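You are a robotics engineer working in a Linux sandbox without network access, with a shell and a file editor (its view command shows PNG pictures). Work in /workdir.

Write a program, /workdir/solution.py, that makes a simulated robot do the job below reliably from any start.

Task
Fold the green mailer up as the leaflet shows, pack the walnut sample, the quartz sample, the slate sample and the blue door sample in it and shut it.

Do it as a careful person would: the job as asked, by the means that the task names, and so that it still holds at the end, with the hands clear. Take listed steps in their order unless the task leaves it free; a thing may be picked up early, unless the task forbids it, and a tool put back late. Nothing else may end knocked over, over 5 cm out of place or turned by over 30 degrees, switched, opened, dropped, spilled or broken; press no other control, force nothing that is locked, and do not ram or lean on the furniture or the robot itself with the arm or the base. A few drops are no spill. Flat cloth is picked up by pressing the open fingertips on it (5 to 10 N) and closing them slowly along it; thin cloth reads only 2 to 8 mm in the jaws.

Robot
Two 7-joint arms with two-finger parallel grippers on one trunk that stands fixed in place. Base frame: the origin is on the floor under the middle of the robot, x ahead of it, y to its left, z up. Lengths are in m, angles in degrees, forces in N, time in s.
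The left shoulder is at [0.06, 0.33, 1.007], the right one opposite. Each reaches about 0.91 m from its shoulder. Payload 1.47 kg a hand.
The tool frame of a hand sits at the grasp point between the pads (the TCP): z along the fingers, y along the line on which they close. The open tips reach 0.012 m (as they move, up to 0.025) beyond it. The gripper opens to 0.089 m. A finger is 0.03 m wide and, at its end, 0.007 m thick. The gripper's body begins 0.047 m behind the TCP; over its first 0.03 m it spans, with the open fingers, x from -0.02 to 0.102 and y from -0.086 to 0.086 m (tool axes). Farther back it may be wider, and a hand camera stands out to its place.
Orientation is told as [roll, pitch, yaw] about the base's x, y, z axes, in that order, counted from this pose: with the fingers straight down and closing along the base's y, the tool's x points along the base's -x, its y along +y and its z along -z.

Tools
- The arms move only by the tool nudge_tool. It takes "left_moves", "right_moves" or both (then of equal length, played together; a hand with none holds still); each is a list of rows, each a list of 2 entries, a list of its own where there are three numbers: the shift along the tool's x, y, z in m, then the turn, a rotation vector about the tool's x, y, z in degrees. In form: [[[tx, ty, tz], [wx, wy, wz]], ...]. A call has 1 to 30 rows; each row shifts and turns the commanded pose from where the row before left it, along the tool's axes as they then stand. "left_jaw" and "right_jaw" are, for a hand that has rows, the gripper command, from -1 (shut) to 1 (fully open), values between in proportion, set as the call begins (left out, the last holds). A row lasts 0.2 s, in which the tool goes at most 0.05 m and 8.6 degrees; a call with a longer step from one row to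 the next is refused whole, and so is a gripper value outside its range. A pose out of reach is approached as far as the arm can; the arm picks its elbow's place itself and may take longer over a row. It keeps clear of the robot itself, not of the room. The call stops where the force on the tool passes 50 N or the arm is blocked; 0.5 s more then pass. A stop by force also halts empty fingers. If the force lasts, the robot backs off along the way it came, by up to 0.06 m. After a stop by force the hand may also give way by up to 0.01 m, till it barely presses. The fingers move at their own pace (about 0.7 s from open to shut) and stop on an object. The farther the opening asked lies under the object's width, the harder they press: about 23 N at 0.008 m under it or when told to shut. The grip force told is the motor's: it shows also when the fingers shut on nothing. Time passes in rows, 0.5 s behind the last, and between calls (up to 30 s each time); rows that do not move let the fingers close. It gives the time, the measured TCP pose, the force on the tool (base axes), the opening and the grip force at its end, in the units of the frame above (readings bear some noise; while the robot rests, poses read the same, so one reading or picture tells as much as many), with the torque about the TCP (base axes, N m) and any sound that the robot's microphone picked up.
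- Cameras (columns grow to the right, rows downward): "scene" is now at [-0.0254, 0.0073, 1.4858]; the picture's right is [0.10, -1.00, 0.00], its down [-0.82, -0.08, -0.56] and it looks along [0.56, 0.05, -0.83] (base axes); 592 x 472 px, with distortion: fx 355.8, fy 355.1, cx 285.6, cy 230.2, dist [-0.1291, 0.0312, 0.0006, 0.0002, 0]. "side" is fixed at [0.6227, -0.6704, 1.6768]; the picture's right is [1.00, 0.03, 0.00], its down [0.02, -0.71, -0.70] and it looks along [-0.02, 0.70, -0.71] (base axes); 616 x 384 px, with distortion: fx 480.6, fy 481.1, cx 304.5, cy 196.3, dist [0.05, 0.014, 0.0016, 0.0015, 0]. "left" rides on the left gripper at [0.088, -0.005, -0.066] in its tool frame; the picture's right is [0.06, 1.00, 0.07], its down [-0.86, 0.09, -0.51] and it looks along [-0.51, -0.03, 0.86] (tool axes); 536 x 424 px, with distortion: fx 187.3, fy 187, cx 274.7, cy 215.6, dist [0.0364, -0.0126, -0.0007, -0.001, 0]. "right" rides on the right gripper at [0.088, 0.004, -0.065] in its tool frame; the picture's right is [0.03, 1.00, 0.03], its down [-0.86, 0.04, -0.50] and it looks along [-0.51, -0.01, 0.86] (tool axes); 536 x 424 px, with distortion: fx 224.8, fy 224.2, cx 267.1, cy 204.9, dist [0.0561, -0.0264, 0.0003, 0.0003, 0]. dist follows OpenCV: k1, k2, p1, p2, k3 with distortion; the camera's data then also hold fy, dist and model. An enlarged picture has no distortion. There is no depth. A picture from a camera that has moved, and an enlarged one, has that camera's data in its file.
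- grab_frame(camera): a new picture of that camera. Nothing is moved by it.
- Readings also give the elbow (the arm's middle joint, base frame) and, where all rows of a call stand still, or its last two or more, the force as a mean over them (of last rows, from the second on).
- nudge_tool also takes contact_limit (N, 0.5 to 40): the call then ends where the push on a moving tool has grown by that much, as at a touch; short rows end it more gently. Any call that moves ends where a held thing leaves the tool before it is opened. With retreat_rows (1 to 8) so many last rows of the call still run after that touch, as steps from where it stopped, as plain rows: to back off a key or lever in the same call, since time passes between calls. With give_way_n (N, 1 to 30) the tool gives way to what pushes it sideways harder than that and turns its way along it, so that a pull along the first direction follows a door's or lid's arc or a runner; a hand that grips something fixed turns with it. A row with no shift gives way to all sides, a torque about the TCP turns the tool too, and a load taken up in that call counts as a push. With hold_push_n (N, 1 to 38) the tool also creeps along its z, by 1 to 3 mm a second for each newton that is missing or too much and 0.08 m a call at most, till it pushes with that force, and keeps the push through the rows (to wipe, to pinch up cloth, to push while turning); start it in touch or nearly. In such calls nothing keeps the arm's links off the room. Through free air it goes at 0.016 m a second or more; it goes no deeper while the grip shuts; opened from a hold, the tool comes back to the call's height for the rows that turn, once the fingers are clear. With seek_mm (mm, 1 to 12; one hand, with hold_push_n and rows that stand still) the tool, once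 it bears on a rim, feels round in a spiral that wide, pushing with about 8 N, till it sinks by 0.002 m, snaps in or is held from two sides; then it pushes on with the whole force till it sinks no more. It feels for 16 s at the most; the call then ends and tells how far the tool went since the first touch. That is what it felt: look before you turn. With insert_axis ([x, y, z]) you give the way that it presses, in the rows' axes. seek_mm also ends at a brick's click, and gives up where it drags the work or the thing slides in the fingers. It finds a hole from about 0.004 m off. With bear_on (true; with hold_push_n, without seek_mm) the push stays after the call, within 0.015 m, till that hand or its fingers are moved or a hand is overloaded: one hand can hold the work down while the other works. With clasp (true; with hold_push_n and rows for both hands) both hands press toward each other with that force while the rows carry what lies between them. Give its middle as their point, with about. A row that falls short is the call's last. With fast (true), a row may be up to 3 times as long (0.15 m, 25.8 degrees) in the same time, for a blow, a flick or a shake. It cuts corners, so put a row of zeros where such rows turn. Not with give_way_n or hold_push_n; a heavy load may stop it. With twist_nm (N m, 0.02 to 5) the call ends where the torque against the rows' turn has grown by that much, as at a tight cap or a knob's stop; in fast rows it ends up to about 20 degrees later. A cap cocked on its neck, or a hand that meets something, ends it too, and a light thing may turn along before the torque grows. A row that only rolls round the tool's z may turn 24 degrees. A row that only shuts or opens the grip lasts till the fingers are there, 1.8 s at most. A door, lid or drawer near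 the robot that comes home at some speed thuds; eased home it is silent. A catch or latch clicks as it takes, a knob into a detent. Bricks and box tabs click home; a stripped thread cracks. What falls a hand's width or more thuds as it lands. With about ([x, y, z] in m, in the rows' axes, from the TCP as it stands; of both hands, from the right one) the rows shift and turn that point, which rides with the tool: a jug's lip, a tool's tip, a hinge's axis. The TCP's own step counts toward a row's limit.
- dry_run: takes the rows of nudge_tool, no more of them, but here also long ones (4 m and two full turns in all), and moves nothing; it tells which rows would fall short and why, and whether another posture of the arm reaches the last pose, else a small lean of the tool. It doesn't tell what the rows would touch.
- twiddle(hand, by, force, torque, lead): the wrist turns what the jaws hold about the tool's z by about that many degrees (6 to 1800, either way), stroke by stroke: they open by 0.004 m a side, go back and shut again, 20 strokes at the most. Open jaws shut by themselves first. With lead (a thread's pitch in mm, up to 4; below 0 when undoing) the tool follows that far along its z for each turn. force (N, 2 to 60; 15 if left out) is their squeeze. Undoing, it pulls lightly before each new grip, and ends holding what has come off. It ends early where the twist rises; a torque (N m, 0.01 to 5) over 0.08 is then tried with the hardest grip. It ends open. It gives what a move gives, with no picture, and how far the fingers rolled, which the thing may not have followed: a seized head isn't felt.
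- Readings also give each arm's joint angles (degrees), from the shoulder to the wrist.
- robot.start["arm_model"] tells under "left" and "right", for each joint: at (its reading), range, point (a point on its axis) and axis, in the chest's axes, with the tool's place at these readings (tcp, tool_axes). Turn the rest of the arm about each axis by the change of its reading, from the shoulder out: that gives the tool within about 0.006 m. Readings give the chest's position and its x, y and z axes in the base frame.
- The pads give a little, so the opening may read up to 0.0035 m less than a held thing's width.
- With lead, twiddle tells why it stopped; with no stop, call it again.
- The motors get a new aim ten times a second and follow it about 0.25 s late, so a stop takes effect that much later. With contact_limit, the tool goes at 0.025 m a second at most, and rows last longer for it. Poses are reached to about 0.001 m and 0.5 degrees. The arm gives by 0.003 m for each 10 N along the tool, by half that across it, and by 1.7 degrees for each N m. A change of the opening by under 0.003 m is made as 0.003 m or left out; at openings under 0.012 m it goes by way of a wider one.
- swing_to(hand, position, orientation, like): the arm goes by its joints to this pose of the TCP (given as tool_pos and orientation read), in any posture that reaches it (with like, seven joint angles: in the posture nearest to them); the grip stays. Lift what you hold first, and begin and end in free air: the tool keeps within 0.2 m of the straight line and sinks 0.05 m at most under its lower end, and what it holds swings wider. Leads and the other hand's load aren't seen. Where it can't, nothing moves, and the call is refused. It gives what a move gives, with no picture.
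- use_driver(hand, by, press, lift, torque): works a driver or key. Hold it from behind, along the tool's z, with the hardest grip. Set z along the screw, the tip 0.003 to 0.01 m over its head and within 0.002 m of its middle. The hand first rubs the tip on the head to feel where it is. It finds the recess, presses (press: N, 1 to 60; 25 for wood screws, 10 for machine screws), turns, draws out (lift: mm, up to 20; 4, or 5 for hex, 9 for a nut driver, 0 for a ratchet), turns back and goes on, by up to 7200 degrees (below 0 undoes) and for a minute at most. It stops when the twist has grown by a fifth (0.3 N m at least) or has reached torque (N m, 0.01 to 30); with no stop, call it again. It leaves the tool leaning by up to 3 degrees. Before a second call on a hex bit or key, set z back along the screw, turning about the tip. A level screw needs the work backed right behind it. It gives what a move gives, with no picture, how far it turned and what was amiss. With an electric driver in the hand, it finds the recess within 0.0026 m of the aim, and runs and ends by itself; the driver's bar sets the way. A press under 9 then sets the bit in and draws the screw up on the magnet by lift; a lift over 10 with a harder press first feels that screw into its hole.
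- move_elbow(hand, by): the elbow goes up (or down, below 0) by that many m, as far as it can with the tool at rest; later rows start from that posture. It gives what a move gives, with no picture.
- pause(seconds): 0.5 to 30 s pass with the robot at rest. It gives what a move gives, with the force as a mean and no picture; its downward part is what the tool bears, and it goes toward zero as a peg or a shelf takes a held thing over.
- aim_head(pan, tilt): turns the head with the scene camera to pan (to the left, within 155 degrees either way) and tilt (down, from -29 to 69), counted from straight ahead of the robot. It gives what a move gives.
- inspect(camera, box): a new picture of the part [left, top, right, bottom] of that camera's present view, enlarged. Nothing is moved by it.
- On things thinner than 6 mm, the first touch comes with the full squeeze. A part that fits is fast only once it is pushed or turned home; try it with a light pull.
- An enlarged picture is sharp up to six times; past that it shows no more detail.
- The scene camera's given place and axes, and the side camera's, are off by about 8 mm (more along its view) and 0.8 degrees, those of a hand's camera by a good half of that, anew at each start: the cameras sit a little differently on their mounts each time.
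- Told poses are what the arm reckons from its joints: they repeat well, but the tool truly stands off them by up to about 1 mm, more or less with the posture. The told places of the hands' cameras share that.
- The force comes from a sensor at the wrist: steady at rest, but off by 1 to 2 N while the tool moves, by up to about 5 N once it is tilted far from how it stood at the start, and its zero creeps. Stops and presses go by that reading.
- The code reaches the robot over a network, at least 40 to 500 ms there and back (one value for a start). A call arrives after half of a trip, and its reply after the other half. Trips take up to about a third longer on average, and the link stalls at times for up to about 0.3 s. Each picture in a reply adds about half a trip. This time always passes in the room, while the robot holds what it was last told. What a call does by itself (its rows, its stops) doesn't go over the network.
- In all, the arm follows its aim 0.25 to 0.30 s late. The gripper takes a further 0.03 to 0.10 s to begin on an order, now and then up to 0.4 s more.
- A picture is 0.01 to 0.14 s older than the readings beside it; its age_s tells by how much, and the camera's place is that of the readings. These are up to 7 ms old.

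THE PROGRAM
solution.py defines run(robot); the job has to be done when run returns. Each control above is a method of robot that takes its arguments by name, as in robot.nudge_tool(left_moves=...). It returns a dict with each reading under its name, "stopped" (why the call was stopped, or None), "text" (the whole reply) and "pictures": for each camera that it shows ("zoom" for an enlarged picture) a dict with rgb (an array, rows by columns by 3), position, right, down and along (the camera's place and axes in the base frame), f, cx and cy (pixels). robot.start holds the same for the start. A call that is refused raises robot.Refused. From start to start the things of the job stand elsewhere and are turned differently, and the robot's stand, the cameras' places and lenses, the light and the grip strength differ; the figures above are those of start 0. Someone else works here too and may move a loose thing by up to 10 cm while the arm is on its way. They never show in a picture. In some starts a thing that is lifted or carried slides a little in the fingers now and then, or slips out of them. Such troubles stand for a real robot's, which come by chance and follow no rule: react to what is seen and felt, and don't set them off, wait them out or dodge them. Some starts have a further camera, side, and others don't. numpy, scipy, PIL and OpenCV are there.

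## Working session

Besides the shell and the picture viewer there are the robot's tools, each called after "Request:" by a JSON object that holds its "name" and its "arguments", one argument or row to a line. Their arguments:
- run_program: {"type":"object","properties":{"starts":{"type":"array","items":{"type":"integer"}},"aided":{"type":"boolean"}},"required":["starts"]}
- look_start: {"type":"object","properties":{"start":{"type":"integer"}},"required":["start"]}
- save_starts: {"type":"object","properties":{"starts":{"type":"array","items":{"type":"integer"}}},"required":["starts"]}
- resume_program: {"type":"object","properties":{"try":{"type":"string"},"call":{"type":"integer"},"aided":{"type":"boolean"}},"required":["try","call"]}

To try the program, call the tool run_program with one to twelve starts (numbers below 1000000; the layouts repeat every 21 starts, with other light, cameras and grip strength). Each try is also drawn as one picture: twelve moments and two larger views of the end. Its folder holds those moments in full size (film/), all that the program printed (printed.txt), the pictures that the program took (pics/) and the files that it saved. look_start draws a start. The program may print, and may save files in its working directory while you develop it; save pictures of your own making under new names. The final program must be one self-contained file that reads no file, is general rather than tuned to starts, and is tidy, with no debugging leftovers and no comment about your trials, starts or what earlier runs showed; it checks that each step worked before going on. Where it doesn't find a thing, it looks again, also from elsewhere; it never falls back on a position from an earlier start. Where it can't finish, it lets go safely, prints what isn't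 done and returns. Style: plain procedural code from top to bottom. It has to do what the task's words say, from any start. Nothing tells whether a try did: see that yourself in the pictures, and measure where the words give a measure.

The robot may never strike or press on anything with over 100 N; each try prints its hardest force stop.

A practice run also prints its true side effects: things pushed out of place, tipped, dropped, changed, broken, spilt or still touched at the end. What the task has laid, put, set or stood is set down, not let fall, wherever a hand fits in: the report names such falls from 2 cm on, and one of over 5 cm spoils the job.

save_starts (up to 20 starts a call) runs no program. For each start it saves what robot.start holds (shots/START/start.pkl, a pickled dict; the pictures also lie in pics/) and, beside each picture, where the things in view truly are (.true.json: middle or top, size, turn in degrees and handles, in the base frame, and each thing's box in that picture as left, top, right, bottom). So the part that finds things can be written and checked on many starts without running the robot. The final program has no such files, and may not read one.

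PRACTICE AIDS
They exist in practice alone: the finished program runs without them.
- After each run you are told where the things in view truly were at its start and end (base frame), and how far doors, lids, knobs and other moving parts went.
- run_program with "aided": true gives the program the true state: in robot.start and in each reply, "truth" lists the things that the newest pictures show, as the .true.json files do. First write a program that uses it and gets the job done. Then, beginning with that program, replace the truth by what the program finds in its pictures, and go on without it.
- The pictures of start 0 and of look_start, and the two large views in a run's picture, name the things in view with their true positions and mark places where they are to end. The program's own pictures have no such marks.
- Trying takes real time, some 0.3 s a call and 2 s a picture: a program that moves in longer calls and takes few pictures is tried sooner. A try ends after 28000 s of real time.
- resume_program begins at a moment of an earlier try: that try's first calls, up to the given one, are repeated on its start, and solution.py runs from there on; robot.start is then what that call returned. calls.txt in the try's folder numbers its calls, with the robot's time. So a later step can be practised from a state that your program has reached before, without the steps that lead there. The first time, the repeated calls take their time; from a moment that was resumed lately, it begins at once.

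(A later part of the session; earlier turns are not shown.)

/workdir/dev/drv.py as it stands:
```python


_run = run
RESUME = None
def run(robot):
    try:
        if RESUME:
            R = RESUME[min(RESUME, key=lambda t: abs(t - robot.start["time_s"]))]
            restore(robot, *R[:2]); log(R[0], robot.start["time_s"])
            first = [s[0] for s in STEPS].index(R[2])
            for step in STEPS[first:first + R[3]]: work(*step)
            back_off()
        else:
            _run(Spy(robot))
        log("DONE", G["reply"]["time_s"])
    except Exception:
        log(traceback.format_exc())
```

Request:
{"name": "run_program", "arguments": {
  "starts": [24,26,28,31,32,34,36],
  "aided": true
}}

```text
start 24: the program ran to its end; ended at 1257 s after 553 calls; force stops 0; side effects: none; picture: runs/061_start24/film.png
truly, at the start (base frame, m): green mailer middle [0.6, -0.101, 0.749], turned -63.0 degrees; walnut sample middle [0.882, 0.095, 0.756], turned 22.0 degrees; green mailer inside top [0.604, -0.1, 0.751], turned -63.0 degrees; quartz sample middle [0.753, 0.177, 0.756], turned -92.0 degrees; slate sample middle [0.443, -0.364, 0.756], turned -12.0 degrees; blue door sample middle [0.452, -0.493, 0.756], turned 38.0 degrees; green mailer right front ear middle [0.583, -0.242, 0.749], turned to -0.0 degrees (shut 90.0, open 0.0); green mailer front wall middle [0.529, -0.138, 0.749], turned to 0.0 degrees (shut 90.0, open 0.0); green mailer right outer wall middle [0.658, -0.215, 0.749], turned to -0.0 degrees (shut 90.0, open 0.0); green mailer right wall top middle [0.673, -0.244, 0.749], turned to -0.0 degrees (shut 90.0, open 0.0); green mailer right inner wall middle [0.687, -0.272, 0.749], turned to -0.0 degrees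 (shut 90.0, open 0.0); green mailer left front ear middle [0.477, -0.033, 0.749], turned to -0.0 degrees (shut 90.0, open 0.0)
truly, at the end (base frame, m): green mailer middle [0.578, -0.044, 0.749], turned -91.0 degrees; walnut sample middle [0.557, -0.081, 0.759], turned -91.0 degrees; green mailer inside top [0.582, -0.044, 0.751], turned -91.0 degrees; quartz sample middle [0.604, -0.084, 0.759], turned -90.0 degrees; slate sample middle [0.606, -0.011, 0.759], turned 89.0 degrees; blue door sample middle [0.558, -0.01, 0.759], turned 89.0 degrees
truly, parts that move: green mailer right front ear turns from 90 (shut) to 0 (open) degrees: -0 at the start, -24.6 to 143 on the way, 89.4 at the end; green mailer front wall turns from 90 (shut) to 0 (open) degrees: 0 at the start, -2.7 to 145.3 on the way, 89.3 at the end; green mailer right outer wall turns from 90 (shut) to 0 (open) degrees: -0 at the start, -0.1 to 91.1 on the way, 89.5 at the end; green mailer right wall top turns from 90 (shut) to 0 (open) degrees: -0 at the start, -0 to 94.1 on the way, 93.9 at the end; green mailer right inner wall turns from 90 (shut) to 0 (open) degrees: -0 at the start, -0 to 109.2 on the way, 85.3 at the end; green mailer left front ear turns from 90 (shut) to 0 (open) degrees: -0 at the start, -24.6 to 148.2 on the way, 89.4 at the end; green mailer back wall turns from 90 (shut) to 0 (open) degrees: -0 at the start, -0.2 to 146.2 on the way, 91.1 at the end; green mailer right back ear turns from 90 (shut) to 0 (open) degrees: 0 at the start, -22.7 to 143 on the way, 89.5 at the end
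The mailer is folded, packed and shut.

start 26: the program ran to its end; ended at 1078 s after 489 calls; force stops 0; side effects: blue chip was dropped, not set down; blue door sample was let fall 6 cm into its place; picture: runs/061_start26/film.png
truly, at the start (base frame, m): green mailer middle [0.598, 0.201, 0.751], turned -143.0 degrees; walnut sample middle [0.385, 0.305, 0.758], turned 106.0 degrees; green mailer inside top [0.6, 0.198, 0.753], turned -143.0 degrees; quartz sample middle [0.757, -0.251, 0.758], turned 136.0 degrees; slate sample middle [0.612, 0.496, 0.758], turned 42.0 degrees; blue door sample middle [0.562, -0.102, 0.758], turned 151.0 degrees; green mailer right front ear middle [0.457, 0.192, 0.751], turned to -0.0 degrees (shut 90.0, open 0.0); green mailer right inner wall middle [0.446, 0.084, 0.751], turned to -0.0 degrees (shut 90.0, open 0.0); green mailer front wall middle [0.549, 0.265, 0.751], turned to 0.0 degrees (shut 90.0, open 0.0); green mailer right outer wall middle [0.497, 0.123, 0.751], turned to -0.0 degrees (shut 90.0, open 0.0); green mailer right wall top middle [0.471, 0.104, 0.751], turned to -0.0 degrees (shut 90.0, open 0.0); green mailer right back ear middle [0.553, 0.067, 0.751], turned to 0.0 degrees (shut 90.0, open 0.0); green mailer right lid wing middle [0.609, 0.008, 0.751], turned to 0.0 degrees (shut 90.0, open 0.0); green mailer left front ear middle [0.643, 0.335, 0.751], turned to -0.0 degrees (shut 90.0, open 0.0); green mailer back wall middle [0.647, 0.137, 0.751], turned to -0.0 degrees (shut 90.0, open 0.0); green mailer left outer wall middle [0.699, 0.278, 0.751], turned to -0.0 degrees (shut 90.0, open 0.0)
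truly, at the end (base frame, m): green mailer middle [0.529, 0.009, 0.751], turned -91.0 degrees; walnut sample middle [0.555, 0.046, 0.761], turned -91.0 degrees; green mailer inside top [0.533, 0.009, 0.753], turned -91.0 degrees; quartz sample middle [0.514, -0.018, 0.777], turned -89.0 degrees; slate sample middle [0.552, 0.045, 0.777], turned -91.0 degrees; blue door sample middle [0.514, -0.019, 0.761], turned 91.0 degrees
truly, parts that move: green mailer right front ear turns from 90 (shut) to 0 (open) degrees: -0 at the start, -29.6 to 148.7 on the way, 89.4 at the end; green mailer right inner wall turns from 90 (shut) to 0 (open) degrees: -0 at the start, -0 to 109.6 on the way, 85.4 at the end; green mailer front wall turns from 90 (shut) to 0 (open) degrees: 0 at the start, -2.8 to 147.4 on the way, 89.4 at the end; green mailer right outer wall turns from 90 (shut) to 0 (open) degrees: -0 at the start, -0 to 90.7 on the way, 89.5 at the end; green mailer right wall top turns from 90 (shut) to 0 (open) degrees: -0 at the start, -0 to 94 on the way, 93.9 at the end; green mailer right back ear turns from 90 (shut) to 0 (open) degrees: 0 at the start, -26.7 to 141.9 on the way, 89.5 at the end; green mailer right lid wing turns from 90 (shut) to 0 (open) degrees: 0 at the start, 0 to 150.8 on the way, 88.9 at the end; green mailer left front ear turns from 90 (shut) to 0 (open) degrees: -0 at the start, -29.6 to 144.3 on the way, 89.4 at the end
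The mailer is folded, packed and shut.

start 28: the program ran to its end; ended at 1142 s after 543 calls; force stops 0; side effects: none; picture: runs/061_start28/film.png
truly, at the start (base frame, m): green mailer middle [0.547, -0.014, 0.739], turned -110.0 degrees; walnut sample middle [0.731, 0.196, 0.746], turned -104.0 degrees; green mailer inside top [0.551, -0.015, 0.741], turned -110.0 degrees; quartz sample middle [0.574, -0.445, 0.746], turned 146.0 degrees; slate sample middle [0.601, 0.264, 0.746], turned 131.0 degrees; blue door sample middle [0.703, -0.287, 0.746], turned 167.0 degrees; green mailer left front ear middle [0.513, 0.124, 0.739], turned to -0.0 degrees (shut 90.0, open 0.0); green mailer left inner wall middle [0.613, 0.166, 0.739], turned to -0.0 degrees (shut 90.0, open 0.0); green mailer left wall top middle [0.602, 0.137, 0.739], turned to -0.0 degrees (shut 90.0, open 0.0); green mailer right inner wall middle [0.482, -0.193, 0.739], turned to 0.0 degrees (shut 90.0, open 0.0); green mailer left outer wall middle [0.591, 0.106, 0.739], turned to -0.0 degrees (shut 90.0, open 0.0); green mailer right wall top middle [0.492, -0.164, 0.739], turned to -0.0 degrees (shut 90.0, open 0.0); green mailer right outer wall middle [0.503, -0.133, 0.739], turned to -0.0 degrees (shut 90.0, open 0.0); green mailer right front ear middle [0.433, -0.097, 0.739], turned to -0.0 degrees (shut 90.0, open 0.0); green mailer right back ear middle [0.581, -0.151, 0.739], turned to 0.0 degrees (shut 90.0, open 0.0); green mailer left back ear middle [0.662, 0.07, 0.739], turned to 0.0 degrees (shut 90.0, open 0.0)
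truly, at the end (base frame, m): green mailer middle [0.572, -0.013, 0.739], turned -88.0 degrees; walnut sample middle [0.551, 0.021, 0.749], turned 91.0 degrees; green mailer inside top [0.576, -0.013, 0.741], turned -88.0 degrees; quartz sample middle [0.548, -0.05, 0.749], turned -87.0 degrees; slate sample middle [0.595, -0.05, 0.749], turned -88.0 degrees; blue door sample middle [0.596, 0.022, 0.749], turned 92.0 degrees
truly, parts that move: green mailer left front ear turns from 90 (shut) to 0 (open) degrees: -0 at the start, -24.3 to 143.3 on the way, 89.4 at the end; green mailer left inner wall turns from 90 (shut) to 0 (open) degrees: -0 at the start, -0 to 109 on the way, 85.3 at the end; green mailer left wall top turns from 90 (shut) to 0 (open) degrees: -0 at the start, -0 to 99.6 on the way, 94 at the end; green mailer right inner wall turns from 90 (shut) to 0 (open) degrees: 0 at the start, 0 to 109.6 on the way, 85.3 at the end; green mailer left outer wall turns from 90 (shut) to 0 (open) degrees: -0 at the start, -0 to 90.5 on the way, 89.5 at the end; green mailer right wall top turns from 90 (shut) to 0 (open) degrees: -0 at the start, -0 to 97.2 on the way, 94 at the end; green mailer right outer wall turns from 90 (shut) to 0 (open) degrees: -0 at the start, -0.1 to 91.1 on the way, 89.5 at the end; green mailer right front ear turns from 90 (shut) to 0 (open) degrees: -0 at the start, -24.3 to 148.7 on the way, 89.4 at the end
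The mailer is folded, packed and shut.

start 31: the program ran to its end; ended at 1179 s after 534 calls; force stops 0; side effects: quartz chip was dropped, not set down; quartz sample was let fall 6 cm into its place; picture: runs/061_start31/film.png
truly, at the start (base frame, m): green mailer middle [0.571, -0.088, 0.736], turned -73.0 degrees; walnut sample middle [0.437, -0.343, 0.742], turned -51.0 degrees; green mailer inside top [0.575, -0.087, 0.737], turned -73.0 degrees; quartz sample middle [0.613, 0.23, 0.742], turned 135.0 degrees; slate sample middle [0.603, -0.383, 0.742], turned 25.0 degrees; blue door sample middle [0.432, 0.218, 0.742], turned -130.0 degrees; green mailer left inner wall middle [0.515, 0.095, 0.736], turned to -0.0 degrees (shut 90.0, open 0.0); green mailer right inner wall middle [0.627, -0.271, 0.736], turned to -0.0 degrees (shut 90.0, open 0.0); green mailer right front ear middle [0.529, -0.224, 0.736], turned to -0.0 degrees (shut 90.0, open 0.0); green mailer right wall top middle [0.617, -0.241, 0.736], turned to -0.0 degrees (shut 90.0, open 0.0); green mailer left wall top middle [0.524, 0.065, 0.736], turned to -0.0 degrees (shut 90.0, open 0.0); green mailer right outer wall middle [0.608, -0.21, 0.736], turned to -0.0 degrees (shut 90.0, open 0.0); green mailer left outer wall middle [0.533, 0.034, 0.736], turned to -0.0 degrees (shut 90.0, open 0.0); green mailer left front ear middle [0.461, 0.001, 0.736], turned to -0.0 degrees (shut 90.0, open 0.0); green mailer left back ear middle [0.612, 0.047, 0.736], turned to 0.0 degrees (shut 90.0, open 0.0); green mailer right back ear middle [0.681, -0.177, 0.736], turned to 0.0 degrees (shut 90.0, open 0.0)
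truly, at the end (base frame, m): green mailer middle [0.52, -0.017, 0.736], turned -87.0 degrees; walnut sample middle [0.544, 0.019, 0.745], turned -86.0 degrees; green mailer inside top [0.524, -0.017, 0.737], turned -87.0 degrees; quartz sample middle [0.501, -0.002, 0.745], turned 98.0 degrees; slate sample middle [0.549, -0.051, 0.745], turned 93.0 degrees; blue door sample middle [0.505, -0.002, 0.761], turned 89.0 degrees
truly, parts that move: green mailer left inner wall turns from 90 (shut) to 0 (open) degrees: -0 at the start, -0 to 109 on the way, 85.3 at the end; green mailer right inner wall turns from 90 (shut) to 0 (open) degrees: -0 at the start, -0 to 109 on the way, 85.4 at the end; green mailer right front ear turns from 90 (shut) to 0 (open) degrees: -0 at the start, -30.7 to 147.6 on the way, 89.4 at the end; green mailer right wall top turns from 90 (shut) to 0 (open) degrees: -0 at the start, -0 to 96.8 on the way, 93.9 at the end; green mailer left wall top turns from 90 (shut) to 0 (open) degrees: -0 at the start, -0 to 99.7 on the way, 94 at the end; green mailer right outer wall turns from 90 (shut) to 0 (open) degrees: -0 at the start, -0 to 91.3 on the way, 89.5 at the end; green mailer left outer wall turns from 90 (shut) to 0 (open) degrees: -0 at the start, -0 to 90.5 on the way, 89.5 at the end; green mailer left front ear turns from 90 (shut) to 0 (open) degrees: -0 at the start, -30.7 to 144.5 on the way, 89.4 at the end
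The mailer is folded, packed and shut.

start 32: the program ran to its end; ended at 1273 s after 545 calls; force stops 0; side effects: blue chip was dropped, not set down; blue door sample was let fall 7 cm into its place; picture: runs/061_start32/film.png
truly, at the start (base frame, m): green mailer middle [0.514, 0.102, 0.732], turned -87.0 degrees; walnut sample middle [0.736, -0.105, 0.738], turned -29.0 degrees; green mailer inside top [0.518, 0.102, 0.733], turned -87.0 degrees; quartz sample middle [0.418, 0.344, 0.738], turned -162.0 degrees; slate sample middle [0.575, 0.34, 0.738], turned 99.0 degrees; blue door sample middle [0.489, -0.212, 0.738], turned 164.0 degrees; green mailer right inner wall middle [0.524, -0.089, 0.732], turned to -0.0 degrees (shut 90.0, open 0.0); green mailer right wall top middle [0.522, -0.058, 0.732], turned to -0.0 degrees (shut 90.0, open 0.0); green mailer right front ear middle [0.441, -0.019, 0.732], turned to -0.0 degrees (shut 90.0, open 0.0); green mailer right outer wall middle [0.521, -0.026, 0.732], turned to -0.0 degrees (shut 90.0, open 0.0); green mailer left front ear middle [0.43, 0.215, 0.732], turned to -0.0 degrees (shut 90.0, open 0.0); green mailer right back ear middle [0.599, -0.012, 0.732], turned to 0.0 degrees (shut 90.0, open 0.0); green mailer left wall top middle [0.507, 0.261, 0.732], turned to -0.0 degrees (shut 90.0, open 0.0); green mailer left inner wall middle [0.505, 0.293, 0.732], turned to -0.0 degrees (shut 90.0, open 0.0); green mailer left outer wall middle [0.508, 0.229, 0.732], turned to -0.0 degrees (shut 90.0, open 0.0); green mailer front wall middle [0.434, 0.098, 0.732], turned to 0.0 degrees (shut 90.0, open 0.0)
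truly, at the end (base frame, m): green mailer middle [0.517, 0.003, 0.732], turned -93.0 degrees; walnut sample middle [0.542, -0.032, 0.741], turned -93.0 degrees; green mailer inside top [0.521, 0.003, 0.733], turned -93.0 degrees; quartz sample middle [0.515, 0.041, 0.757], turned 87.0 degrees; slate sample middle [0.494, -0.03, 0.741], turned -92.0 degrees; blue door sample middle [0.515, 0.041, 0.741], turned 84.0 degrees
truly, parts that move: green mailer right inner wall turns from 90 (shut) to 0 (open) degrees: -0 at the start, -0 to 108.5 on the way, 85.3 at the end; green mailer right wall top turns from 90 (shut) to 0 (open) degrees: -0 at the start, -0 to 98.2 on the way, 94 at the end; green mailer right front ear turns from 90 (shut) to 0 (open) degrees: -0 at the start, -27.9 to 145.9 on the way, 89.4 at the end; green mailer right outer wall turns from 90 (shut) to 0 (open) degrees: -0 at the start, -0 to 90.5 on the way, 89.5 at the end; green mailer left front ear turns from 90 (shut) to 0 (open) degrees: -0 at the start, -27.9 to 146.6 on the way, 89.4 at the end; green mailer right back ear turns from 90 (shut) to 0 (open) degrees: 0 at the start, -25.4 to 143.6 on the way, 89.5 at the end; green mailer left wall top turns from 90 (shut) to 0 (open) degrees: -0 at the start, -0 to 99.8 on the way, 94.1 at the end; green mailer left inner wall turns from 90 (shut) to 0 (open) degrees: -0 at the start, -0 to 108.3 on the way, 85.2 at the end
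The mailer is folded, packed and shut.

start 34: the program ran to its end; ended at 1117 s after 521 calls; force stops 0; side effects: walnut chip was dropped, not set down; walnut sample was let fall 6 cm into its place; picture: runs/061_start34/film.png
truly, at the start (base frame, m): green mailer middle [0.575, 0.228, 0.751], turned 98.0 degrees; walnut sample middle [0.755, -0.049, 0.757], turned 48.0 degrees; green mailer inside top [0.571, 0.228, 0.752], turned 98.0 degrees; quartz sample middle [0.578, 0.502, 0.757], turned 12.0 degrees; slate sample middle [0.45, 0.521, 0.757], turned -23.0 degrees; blue door sample middle [0.827, 0.033, 0.757], turned 110.0 degrees; green mailer right inner wall middle [0.547, 0.418, 0.751], turned to -0.0 degrees (shut 90.0, open 0.0); green mailer right wall top middle [0.552, 0.386, 0.751], turned to -0.0 degrees (shut 90.0, open 0.0); green mailer right back ear middle [0.48, 0.333, 0.751], turned to 0.0 degrees (shut 90.0, open 0.0); green mailer left lid wing middle [0.432, 0.099, 0.751], turned to 0.0 degrees (shut 90.0, open 0.0); green mailer left back ear middle [0.513, 0.101, 0.751], turned to 0.0 degrees (shut 90.0, open 0.0); green mailer right outer wall middle [0.557, 0.354, 0.751], turned to -0.0 degrees (shut 90.0, open 0.0); green mailer right lid wing middle [0.401, 0.313, 0.751], turned to 0.0 degrees (shut 90.0, open 0.0); green mailer left inner wall middle [0.602, 0.039, 0.751], turned to -0.0 degrees (shut 90.0, open 0.0); green mailer left wall top middle [0.597, 0.07, 0.751], turned to -0.0 degrees (shut 90.0, open 0.0); green mailer left outer wall middle [0.593, 0.102, 0.751], turned to -0.0 degrees (shut 90.0, open 0.0)
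truly, at the end (base frame, m): green mailer middle [0.578, 0.02, 0.751], turned -93.0 degrees; walnut sample middle [0.559, -0.019, 0.76], turned 88.0 degrees; green mailer inside top [0.582, 0.019, 0.752], turned -93.0 degrees; quartz sample middle [0.605, 0.053, 0.76], turned -93.0 degrees; slate sample middle [0.559, 0.055, 0.76], turned 87.0 degrees; blue door sample middle [0.602, -0.017, 0.76], turned 88.0 degrees
truly, parts that move: green mailer right inner wall turns from 90 (shut) to 0 (open) degrees: -0 at the start, -0 to 109.5 on the way, 85.4 at the end; green mailer right wall top turns from 90 (shut) to 0 (open) degrees: -0 at the start, -0 to 94.6 on the way, 93.9 at the end; green mailer right back ear turns from 90 (shut) to 0 (open) degrees: 0 at the start, -25.1 to 143.2 on the way, 89.4 at the end; green mailer left lid wing turns from 90 (shut) to 0 (open) degrees: 0 at the start, 0 to 154.6 on the way, 91.3 at the end; green mailer left back ear turns from 90 (shut) to 0 (open) degrees: 0 at the start, -25.1 to 141.8 on the way, 89.4 at the end; green mailer right outer wall turns from 90 (shut) to 0 (open) degrees: -0 at the start, -0 to 91.1 on the way, 89.5 at the end; green mailer right lid wing turns from 90 (shut) to 0 (open) degrees: 0 at the start, 0 to 155.3 on the way, 91.5 at the end; green mailer left inner wall turns from 90 (shut) to 0 (open) degrees: -0 at the start, -0 to 109.1 on the way, 85.3 at the end
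The mailer is folded, packed and shut.

start 36: the program ran to its end; ended at 1112 s after 512 calls; force stops 0; side effects: blue chip was dropped, not set down; blue door sample was let fall 7 cm into its place; picture: runs/061_start36/film.png
truly, at the start (base frame, m): green mailer middle [0.539, 0.171, 0.736], turned -92.0 degrees; walnut sample middle [0.72, -0.092, 0.742], turned -120.0 degrees; green mailer inside top [0.543, 0.171, 0.737], turned -92.0 degrees; quartz sample middle [0.576, 0.484, 0.742], turned -173.0 degrees; slate sample middle [0.369, 0.389, 0.742], turned -170.0 degrees; blue door sample middle [0.811, -0.029, 0.742], turned -64.0 degrees; green mailer right front ear middle [0.456, 0.056, 0.736], turned to -0.0 degrees (shut 90.0, open 0.0); green mailer right inner wall middle [0.532, -0.02, 0.736], turned to -0.0 degrees (shut 90.0, open 0.0); green mailer right wall top middle [0.533, 0.011, 0.736], turned to -0.0 degrees (shut 90.0, open 0.0); green mailer right outer wall middle [0.534, 0.043, 0.736], turned to -0.0 degrees (shut 90.0, open 0.0); green mailer left front ear middle [0.464, 0.291, 0.736], turned to -0.0 degrees (shut 90.0, open 0.0); green mailer front wall middle [0.459, 0.174, 0.736], turned to 0.0 degrees (shut 90.0, open 0.0); green mailer right back ear middle [0.614, 0.05, 0.736], turned to 0.0 degrees (shut 90.0, open 0.0); green mailer left outer wall middle [0.544, 0.298, 0.736], turned to -0.0 degrees (shut 90.0, open 0.0); green mailer left wall top middle [0.545, 0.33, 0.736], turned to -0.0 degrees (shut 90.0, open 0.0); green mailer left inner wall middle [0.546, 0.362, 0.736], turned to -0.0 degrees (shut 90.0, open 0.0)
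truly, at the end (base frame, m): green mailer middle [0.529, 0.034, 0.736], turned -91.0 degrees; walnut sample middle [0.556, -0.002, 0.745], turned -91.0 degrees; green mailer inside top [0.533, 0.034, 0.737], turned -91.0 degrees; quartz sample middle [0.516, 0.071, 0.761], turned 88.0 degrees; slate sample middle [0.507, -0.001, 0.745], turned 89.0 degrees; blue door sample middle [0.516, 0.071, 0.745], turned 88.0 degrees
truly, parts that move: green mailer right front ear turns from 90 (shut) to 0 (open) degrees: -0 at the start, -27.9 to 142.4 on the way, 89.4 at the end; green mailer right inner wall turns from 90 (shut) to 0 (open) degrees: -0 at the start, -0 to 109.5 on the way, 85.4 at the end; green mailer right wall top turns from 90 (shut) to 0 (open) degrees: -0 at the start, -0 to 94 on the way, 93.9 at the end; green mailer right outer wall turns from 90 (shut) to 0 (open) degrees: -0 at the start, -0 to 90.5 on the way, 89.5 at the end; green mailer left front ear turns from 90 (shut) to 0 (open) degrees: -0 at the start, -27.9 to 148.6 on the way, 89.4 at the end; green mailer front wall turns from 90 (shut) to 0 (open) degrees: 0 at the start, -2.4 to 146.9 on the way, 89.4 at the end; green mailer right back ear turns from 90 (shut) to 0 (open) degrees: 0 at the start, -24.2 to 143.8 on the way, 89.5 at the end; green mailer left outer wall turns from 90 (shut) to 0 (open) degrees: -0 at the start, -0 to 90.5 on the way, 89.5 at the end
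The mailer is folded, packed and shut.
```

```bash
cd /workdir; ./rs; ./sm 061 | grep -v "hand): the held thing left the tool$" | sed 's/rbwall.*llside/../' | cut -c1-170
```

```text
##### 061_start24
park park ..@218 click psamp@242 
   [drop] 2 1.30 172,-17,50 [('w', '-433,156,8', 0), ('q', '36,27,11', 0), ('s', '171,-14,8', 0), ('b', '452,-116,8', 0)]
 park 
   [drop] 3 4.10 -35,25,73 [('w', '-433,156,8', 0), ('q', '36,27,11', 0), ('s', '243,-10,8', 0), ('b', '451,-116,8', 0)]
   [drop] 4 2.29 108,-17,79 [('w', '-433,156,8', 0), ('q', '36,27,11', 0), ('s', '164,-58,8', 180), ('b', '451,-116,8', 0)]
 park 
 ftuck@479 flwing@495 frwing@507 slid@519 
   DONE 1257.3
##### 061_start26
park ..@209 click psamp@233 
   [drop] 1 3.25 35,-7,78 [('w', '-296,-145,8', 0), ('q', '254,234,8', 0), ('s', '-491,79,8', 0), ('b', '28,-16,11', 180)]
   [drop] 2 2.02 -162,-17,79 [('w', '-159,-13,8', 0), ('q', '254,234,8', 0), ('s', '-491,79,8', 0), ('b', '28,-16,11', 180)]
 park 
   [drop] 3 1.66 -168,-17,65 [('w', '-163,-11,8', 0), ('q', '254,234,8', 0), ('s', '-491,79,8', 0), ('b', '28,-16,11', 180)]
 park ftuck@415 flwing@431 frwing@443 slid@455 
   DONE 1078.2
##### 061_start28
park park park park ..@251 click psamp@275 
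   [drop] 1 4.03 35,25,75 [('w', '-425,168,8', 0), ('q', '477,-12,8', 0), ('s', '34,23,11', 0), ('b', '317,133,8', 0)]
   [drop] 2 1.55 170,-17,60 [('w', '-425,167,8', 0), ('q', '477,-12,8', 0), ('s', '34,23,11', 0), ('b', '171,-16,8', 0)]
 park 
   [drop] 4 2.44 -107,-18,75 [('w', '-157,-17,8', 180), ('q', '478,-12,8', 0), ('s', '37,23,11', 0), ('b', '-35,26,11', 0)]
 park ftuck@469 flwing@485 frwing@497 slid@509 
   DONE 1141.5
##### 061_start31
park park park ..@235 click psamp@259 
   [drop] 1 2.11 -143,-17,79 [('w', '383,-120,8', 0), ('q', '-144,-19,8', 0), ('s', '366,74,8', 0), ('b', '-406,108,8', 0)]
 park 
   [drop] 2 2.74 -18,-17,79 [('w', '383,-120,8', 0), ('q', '-16,-19,11', 0), ('s', '366,74,8', 0), ('b', '-406,108,8', 0)]
   [drop] 4 1.64 169,-17,64 [('w', '168,-11,8', 0), ('q', '-16,-19,11', 0), ('s', '35,26,11', 0), ('b', '-406,108,8', 0)]
 park ftuck@443 flwing@459 frwing@471 
   HINDERED <run_path>.Hindered: stopped in row 7 (left hand): the force on the tool changed by as much as was asked; the commanded pose now lies on the row's line, as fa
 frwing@481 
   HINDERED <run_path>.Hindered: stopped in row 7 (left hand): the force on the tool changed by as much as was asked; the commanded pose now lies on the row's line, as fa
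 frwing@488 slid@500 
   DONE 1178.7
##### 061_start32
park park park park park ..@263 click psamp@287 
   [drop] 2 1.70 168,-17,67 [('w', '35,27,11', 0), ('q', '-335,-108,8', 0), ('s', '-332,89,8', 0), ('b', '174,-13,8', 0)]
 park 
   [drop] 3 2.29 107,-17,79 [('w', '35,27,11', 0), ('q', '-335,-108,8', 0), ('s', '-332,89,8', 0), ('b', '163,-18,8', 180)]
 park 
   [drop] 4 3.34 -35,-3,78 [('w', '35,27,11', 0), ('q', '-335,-108,8', 0), ('s', '-332,89,8', 0), ('b', '-35,-3,11', 180)]
 ftuck@471 flwing@487 frwing@499 slid@511 
   DONE 1273.3
##### 061_start34
park park ..@237 click psamp@261 
   [drop] 1 1.93 166,-17,76 [('w', '163,-22,8', 0), ('q', '-480,-13,8', 0), ('s', '-495,-142,8', 0), ('b', '-374,131,8', 0)]
 park 
   [drop] 2 2.58 90,-17,79 [('w', '39,-17,11', 180), ('q', '-480,-13,8', 0), ('s', '-495,-142,8', 0), ('b', '-374,131,8', 0)]
   [drop] 3 2.30 -104,-17,79 [('w', '39,-17,11', 180), ('q', '-480,-13,8', 0), ('s', '-495,-142,8', 0), ('b', '-105,-18,80', 0)]
 park ftuck@447 flwing@463 frwing@475 slid@487 
   DONE 1116.6
##### 061_start36
park park park ..@234 click psamp@258 
   [drop] 2 3.05 -35,-15,79 [('w', '35,28,10', 0), ('q', '-414,85,7', 0), ('s', '-352,-159,7', 0), ('b', '-35,-15,10', 0)]
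   [drop] 3 2.14 -137,-18,75 [('w', '36,28,10', 0), ('q', '-414,85,7', 0), ('s', '-138,-19,7', 0), ('b', '-35,-15,10', 0)]
 park 
   [drop] 4 1.13 -174,-18,38 [('w', '36,28,10', 0), ('q', '-414,84,7', 0), ('s', '-172,-20,7', 0), ('b', '-35,-15,10', 0)]
 park ftuck@438 flwing@454 frwing@466 slid@478 
   DONE 1111.8
```

```bash
cd /workdir && ls && ls dev && wc -l dev/*.py && cat rs && cat dev/core.py dev/dbg.py dev/main.py dev/drv.py
```

```text
__pycache__
dev
dev_046
dev_059
last.sh
lg
mk.sh
mont.py
pics
rs
runs
shots
sm
solution.py
start0
sub.py
summ.py
cam.py
core.py
dbg.py
drv.py
e1.py
e2.py
e3.py
e4.py
e5.py
fold.py
geo.py
inject.py
job.py
lib0.py
main.py
model.py
off.py
prep.py
rect.py
see.py
survey.py
t1.py
t2.py
t3.py
t4.py
x1.py
x10.py
x10e.py
x11.py
x12.py
x13.py
x14.py
x15.py
x16.py
x17.py
x2.py
x3.py
x4.py
x5.py
x6.py
x7.py
x8.py
x9.py
y1.py
    16 dev/cam.py
   134 dev/core.py
    76 dev/dbg.py
    17 dev/drv.py
    33 dev/e1.py
    14 dev/e2.py
    32 dev/e3.py
    18 dev/e4.py
    23 dev/e5.py
   504 dev/fold.py
    25 dev/geo.py
    19 dev/inject.py
   166 dev/job.py
   115 dev/lib0.py
    75 dev/main.py
    73 dev/model.py
    35 dev/off.py
   475 dev/prep.py
    15 dev/rect.py
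   317 dev/see.py
    13 dev/survey.py
    17 dev/t1.py
    29 dev/t2.py
    22 dev/t3.py
    14 dev/t4.py
    43 dev/x1.py
    17 dev/x10.py
    18 dev/x10e.py
    17 dev/x11.py
     5 dev/x12.py
     9 dev/x13.py
    10 dev/x14.py
     8 dev/x15.py
    37 dev/x16.py
    31 dev/x17.py
    27 dev/x2.py
    33 dev/x3.py
    22 dev/x4.py
    31 dev/x5.py
    55 dev/x6.py
    24 dev/x7.py
    27 dev/x8.py
    25 dev/x9.py
     5 dev/y1.py
  2721 total
#!/usr/bin/env python3
# rs N RUN [RUN..] -> solution.py for resumes at any "==" line of these runs, N steps on;  rs -> full run
import sys,os,glob
os.chdir('/workdir'); os.system('./mk.sh model see prep fold main drv')
if len(sys.argv)>1:
    T={}
    for r in sys.argv[2:]:
        for d in glob.glob(f'/workdir/runs/{r}*'):
            for l in open(d+'/log.txt'):
                if l.startswith('=='):
                    w=l.split(); T[float(w[-1])]=(f'{d}/{int(w[-2]):04d}_state.pkl',int(w[-2]),' '.join(w[1:-2]),int(sys.argv[1]))
    open('solution.py','a').write(f'RESUME = {T!r}\n')
import cv2
import numpy as np
from scipy import ndimage
from scipy.spatial.transform import Rotation

HANDS = ("left", "right")
SIDE = {"left": -1, "right": 1}
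OTHER = {"left": "right", "right": "left"}
SHUT = dict.fromkeys(HANDS, 0)
DOWN = np.diag([-1.0, 1.0, -1.0])
UP = np.array([0.0, 0.0, 1.0])
TIP = 24.5
G = {}


class Unfinished(Exception):
    """The job can't go on."""


class Hindered(Exception):
    """A step met something unplanned and has to begin again."""


def unit(a):
    a = np.asarray(a, float)
    return a / np.linalg.norm(a)


def rot(axis, degrees):
    x, y, z = unit(axis)
    k = np.array([[0, -z, y], [z, 0, -x], [-y, x, 0]])
    a = np.radians(degrees)
    return np.eye(3) + np.sin(a) * k + (1 - np.cos(a)) * k @ k


def sin(degrees):
    return np.sin(np.radians(degrees))


def cos(degrees):
    return np.cos(np.radians(degrees))


def wrap(degrees, period=360):
    return (degrees + period / 2) % period - period / 2


def tool(heading, pitch=0.0, roll=0.0):
    """Fingers down, camera toward heading; the body leans toward the camera by pitch and to its left by roll."""
    return rot(UP, heading) @ rot([0, 1, 0], pitch) @ rot([1, 0, 0], -roll) @ np.diag([1.0, -1.0, -1.0])


def at(u, v, z, axes):
    """A fingertip pose given in the mailer's frame."""
    turn = rot(UP, G["yaw"])
    return G["origin"] + turn @ np.array([u, v, z], float), turn @ axes


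def local(point):
    return rot(UP, -G["yaw"]) @ (point - G["origin"])


def measured(hand):
    axes = Rotation.from_euler("xyz", G["reply"][hand + "_orientation"], degrees=True).as_matrix() @ DOWN
    return 1000 * np.array(G["reply"][hand + "_tool_pos"]) + TIP * axes[:, 2], axes


def force(hand):
    return np.array(G["reply"][hand + "_ft_force"], float)


def shifted(hand, by):
    point, axes = G["aim"][hand]
    return point + np.asarray(by, float), axes


def move(paths, step=35.0, turn=8.0, jaws=None, wait=0, **options):
    """Takes each hand's fingertip through its list of poses. True if the move was stopped."""
    paths = {h: p if isinstance(p, list) else [p] for h, p in paths.items()}
    poses = {h: [G["aim"][h]] for h in paths}
    for i in range(max(len(p) for p in paths.values())):
        legs = {}
        for h, path in paths.items():
            (a, first), (b, last) = poses[h][-1], path[min(i, len(path) - 1)]
            legs[h] = a, first, b - a, Rotation.from_matrix(first.T @ last).as_rotvec()
        rows = max(max(np.linalg.norm(d) / step, np.degrees(np.linalg.norm(w)) / turn) for _, _, d, w in legs.values())
        rows = max(1, int(np.ceil(rows - 1e-6)))
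        for h, (a, first, d, w) in legs.items():
            poses[h] += [(a + d * k / rows, first @ Rotation.from_rotvec(w * k / rows).as_matrix()) for k in range(1, rows + 1)]
    for h in poses:
        poses[h] += poses[h][-1:] * wait
    for begin in range(0, len(poses[h]) - 1, 30):
        args = dict(options)
        for h in poses:
            part = [(p - TIP * axes[:, 2], axes) for p, axes in poses[h][begin:begin + 31]]
            args[h + "_moves"] = [[(ra.T @ (b - a) / 1000).tolist(), Rotation.from_matrix(ra.T @ rb).as_rotvec(degrees=True).tolist()]
                                  for (a, ra), (b, rb) in zip(part, part[1:])]
            if jaws and h in jaws:
                args[h + "_jaw"] = float(np.clip(jaws[h] / 44.4 - 1, -1, 1))
            G["aim"][h] = poses[h][begin:begin + 31][-1]
        G["reply"] = G["robot"].nudge_tool(**args)
        G["click"] |= "heard: click" in G["reply"]["text"]
        if G["reply"]["stopped"] or "out of reach" in G["reply"]["text"]:
            G["aim"] = {h: measured(h) for h in HANDS}
            return True
    return False


def go(paths, **options):
    """A move that nothing should stop."""
    if move(paths, **options):
        raise Hindered(G["reply"]["stopped"] or "a pose is out of reach")


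def opening(hand):
    return 1000 * G["reply"][hand + "_width"]


def pause(seconds):
    G["reply"] = G["robot"].pause(seconds=seconds)


def swing(hand, pose, like):
    point, axes = pose
    G["reply"] = G["robot"].swing_to(hand=hand, position=((point - TIP * axes[:, 2]) / 1000).tolist(), like=[float(q) for q in like],
                                     orientation=Rotation.from_matrix(axes @ DOWN).as_euler("xyz", degrees=True).tolist())
    G["aim"][hand] = measured(hand) if G["reply"]["stopped"] else pose


def begin(robot):
    G.clear()
    G.update(robot=robot, reply=robot.start, lens={}, folds={}, click=False, mirages=[], origin=np.array([550.0, 0.0, 740.0]), yaw=-90.0)
    G["mount"] = {name: np.zeros(6) for name in ("scene", *HANDS)}
    G["aim"] = {h: measured(h) for h in HANDS}

# ---- debugging helpers
import pickle, traceback
np.set_printoptions(precision=1, suppress=True, linewidth=200)
LOG = open('log.txt', 'w')
SHORT = {'left ': 'L', 'right ': 'R', 'inner wall': 'in', 'wall top': 'top', 'outer wall': 'out', 'back ear': 'be', 'front ear': 'fe', 'lid wing': 'wg', 'back wall': 'B', 'front wall': 'F', 'tuck flap': 'T', 'wing':'wg','tuck':'T','back':'B','front':'F'}
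def log(*a): print(*a, file=LOG, flush=True)
def short(k):
    for a, b in SHORT.items(): k = k.replace(a, b)
    return k
def truth():
    t = G['robot'].truth
    if isinstance(t, dict): t = t['things']
    return {x['name'].replace('green mailer ', ''): x for x in (t or [])}
PIV = {'left inner wall': (-163.1, 0), 'left wall top': (-156.1, 0), 'left outer wall': (-98.3, 0), 'right inner wall': (163.1, 0), 'right wall top': (156.1, 0), 'right outer wall': (98.3, 0), 'back wall': (0, 51.4), 'front wall': (0, -51.4), 'lid': (0, 109.5)}
def truepose():
    T = truth(); m = T.get('green mailer')
    if not m: return None
    A = [(0, 0)]; B = [m['centre'][:2]]
    flat = all(abs(v['now']) < 3 for v in T.values() if 'now' in v)
    for k, p in PIV.items():
        if k in T and (flat or 'outer' in k or k in ('back wall', 'front wall')): A.append(p); B.append(T[k]['pivot'][:2])
    A = np.array(A, float); B = 1000 * np.array(B); a = A - A.mean(0); b = B - B.mean(0)
    y = np.degrees(np.arctan2((a[:, 0] * b[:, 1] - a[:, 1] * b[:, 0]).sum(), (a * b).sum())) if len(A) > 2 else m['yaw']
    y = m['yaw'] + np.clip(wrap(y - m['yaw']), -0.5, 0.5)
    c = B.mean(0) - rot(UP, y)[:2, :2] @ A.mean(0)
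    return np.array([c[0], c[1], 1000 * m['centre'][2] - 1.5]), y, m['tilt']
def angles():
    o = [f"{short(k)}={v['now']:.0f}" for k, v in sorted(truth().items()) if 'now' in v and abs(v['now']) > 1.9 and not ('packed' in G and short(k)[-2:] in ('fe','be','in','ut','op','B','F') and 84 < v['now'] < 96)]
    t = truepose()
    if t: o.append(f"|{fmt(local(t[0]),1)},{wrap(t[1]-G['yaw']):.1f}" + (f" tilt {t[2]:g}" if t[2] else ''))
    return ' '.join(o)
def fmt(a, d=0): return ','.join(f'{x:.{d}f}' for x in a)
def truesamples(): return {n: t for n, t in truth().items() if n.endswith('sample') and 'goal' not in n and 'centre' in t}
def state(): return {k: v for k, v in G.items() if k not in ('robot', 'reply', 'lens')} | {'lens': {n: slim(p) for n, p in G['lens'].items()}}
def slim(p): return {k: (v.astype(np.uint8) if k == 'rgb' else v) for k, v in p.items() if k not in ('green', 'tones')}
def keep(tag, pics):
    s = state(); s['lens'] = {n: dict(p, rgb=np.zeros(p['rgb'].shape[:2] + (0,))) for n, p in s['lens'].items()}
    pickle.dump(dict(G=s, pics=[slim(p) for p in pics], truth=truth()), open(f"{G['robot'].n:04d}_{tag}.pkl", 'wb'))
def note(tag, *a):
    o = [f"#{G['robot'].n}", tag]
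    if tag == 'locate':
        keep(tag, [a[0]]); o += [f'{a[1]:.2f}', fmt(G['origin']), f"{G['yaw']:.1f}"] + [f"{short(c)}:{G['folds'][c]:.0f}" for c in a[2]] + [angles()]
    elif tag == 'sample':
        keep(tag, [a[0]]); o += [a[0]['name'], f'{a[1]:.2f}', fmt(a[2][:2]), a[3]]; S = truesamples()
        if S:
            n = min(S, key=lambda n: np.linalg.norm(1000 * np.array(S[n]['centre'][:2]) - a[2][:2])); o += [n[0], fmt(1000 * np.array(S[n]['centre'][:2]) - a[2][:2]), f"{wrap(S[n]['yaw']-a[3],180):.0f}"]
    elif tag == 'table':
        keep(tag, [a[0]]); o += [f"edge {G['edge']:.0f} {G['square']:.1f} ends {fmt(G['ends'])} leaf {a[1]:.2f} {fmt(table_place(G['leaflet'][0])[:2])} {G['leaflet'][1]:.0f}"]
    elif tag == 'calibrate':
        keep(tag, a[0]); o += [f"{a[1]:.2f}", angles()] + [fmt(m, 1) for m in G['mount'].values()]
    elif a and all(isinstance(h, str) and h in HANDS for h in a):
        for h in a:
            p, R = measured(h); Rm = rot(UP, -G['yaw'])
            o += [h[0], fmt(local(p), 1), 'e', fmt(Rm @ (p - G['aim'][h][0]), 1), 'F', fmt(Rm @ force(h), 1)]
            w = G['reply'][h + '_width'] * 1000
            if w > 1: o += [f'w{w:.1f}']
        o.append(angles())
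    else: o += [fmt(x) if isinstance(x, np.ndarray) else ' '.join(f'{y:.0f}' if isinstance(y, float) else str(y) for y in x) if isinstance(x, tuple) else f'{x:.1f}' if isinstance(x, float) else x for x in a] + ([] if a else [angles()])
    log(*o)
class Spy:
    def __init__(s, robot, n=0): s.r = robot; s.start = robot.start; s.Refused = robot.Refused; s.n = n; s.truth = robot.start.get('truth')
    def __getattr__(s, k):
        f = getattr(s.r, k)
        def g(**kw):
            s.n += 1
            try: r = f(**kw)
            except s.Refused as e: log(f'   [{s.n} {k}] REFUSED', str(e)[:200]); raise
            s.truth = r.get('truth') or s.truth
            warn = [l[:170] for l in r['text'].split('\n') if not l.startswith(('time_s', 'left_', 'right_', 'chest', 'head', 'left joints', 'right joints')) and 'times;' not in l and 'as was asked' not in l and not l.startswith('stops so far') and l.strip()]
            if warn and k not in ('inspect', 'grab_frame'): log(f'   [{s.n} {k}]', *warn)
            return r
        return g
def restore(robot, file, n):
    begin(Spy(robot, n)); s = pickle.load(open(file, 'rb'))['G']; G.update(s); G['aim'] = {h: measured(h) for h in HANDS}
def J(h): log('   q', h, fmt(G['reply'][h + '_joint angles']))


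# ---------------------------------------------------------------- the job

def back_off():
    """Sets down a held sample, lets go and takes both hands up and out of the way."""
    for hand in HANDS:
        if opening(hand) > 10 and G["reply"][hand + "_grasp_force"] > 8:
            move({hand: shifted(hand, [0, 0, -100])}, step=4, contact_limit=3)
    move({h: measured(h) for h in HANDS}, jaws={h: opening(h) + 18 for h in HANDS if opening(h) > 1}, wait=3)
    for hand in HANDS:
        point, axes = G["aim"][hand] = measured(hand)
        if point[2] < G["origin"][2] + 220:
            out = point - 70 * axes[:, 2] + 10 * UP
            move({hand: (out, axes)}, step=10)
            move({hand: (np.array([out[0] - 30, out[1], G["origin"][2] + 260]), axes)}, step=20)
    rest(*HANDS)


def untangle():
    """Brings an arm whose elbow or wrist has wandered back to its usual posture."""
    for hand in HANDS:
        joints = np.abs(G["reply"][hand + "_joint angles"])
        if joints[2] > 70 or joints[4] > 100:
            log("untangle")
            reach(hand, aside(hand))


def work(what, creases, step, *args):
    """Does a step again and again until its check holds. After a hindrance, the named creases are measured anew."""
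    for _ in range(5):
        try:
            log("==", what, G["robot"].n, G["reply"]["time_s"]); keep("state", [])
            untangle()
            if G["folds"].get("front", 0) > 72 and not at_spot():
                bring_to_spot()
            if step(*args):
                return
        except Hindered:
            log("HINDERED", traceback.format_exc().split("\n")[-2])
            back_off()
            locate(*creases)
    raise Unfinished("could not " + what)


STEPS = [("raise the back wall", ["back"], start_back),
         ("fold the front wall", ["front"], fold_front),
         ("fold the back wall", ["back"], finish_back),
         ("fold the left ears", ["back"], fold_ears, "left"),
         ("fold the right ears", ["back"], fold_ears, "right"),
         ("lock the right side", ["right outer"], roll_side, "right"),
         ("lock the left side", ["left outer"], roll_side, "left"),
         ("pack the samples", [], pack),
         ("fold the tuck", ["tuck"], crease_tuck),
         ("fold the left wing", ["left wing"], crease_wing, "left"),
         ("fold the right wing", ["right wing"], crease_wing, "right"),
         ("shut the lid", ["lid"], shut_lid)]


def run(robot):
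    begin(robot)
    to_do = list(STEPS)
    try:
        lay_out()
        while to_do:
            work(*to_do[0])
            to_do.pop(0)
        print("The mailer is folded, packed and shut.")
    except (Unfinished, Hindered, robot.Refused) as trouble:
        log(traceback.format_exc())
        print(f"Stopped: {trouble}. Not done: {', '.join(step[0] for step in to_do)}.")
    try:
        back_off()
    except (Hindered, robot.Refused) as trouble:
        print(f"The hands have let go, but aren't back at rest: {trouble}.")


_run = run
RESUME = None
def run(robot):
    try:
        if RESUME:
            R = RESUME[min(RESUME, key=lambda t: abs(t - robot.start["time_s"]))]
            restore(robot, *R[:2]); log(R[0], robot.start["time_s"])
            first = [s[0] for s in STEPS].index(R[2])
            for step in STEPS[first:first + R[3]]: work(*step)
            back_off()
        else:
            _run(Spy(robot))
        log("DONE", G["reply"]["time_s"])
    except Exception:
        log(traceback.format_exc())
```

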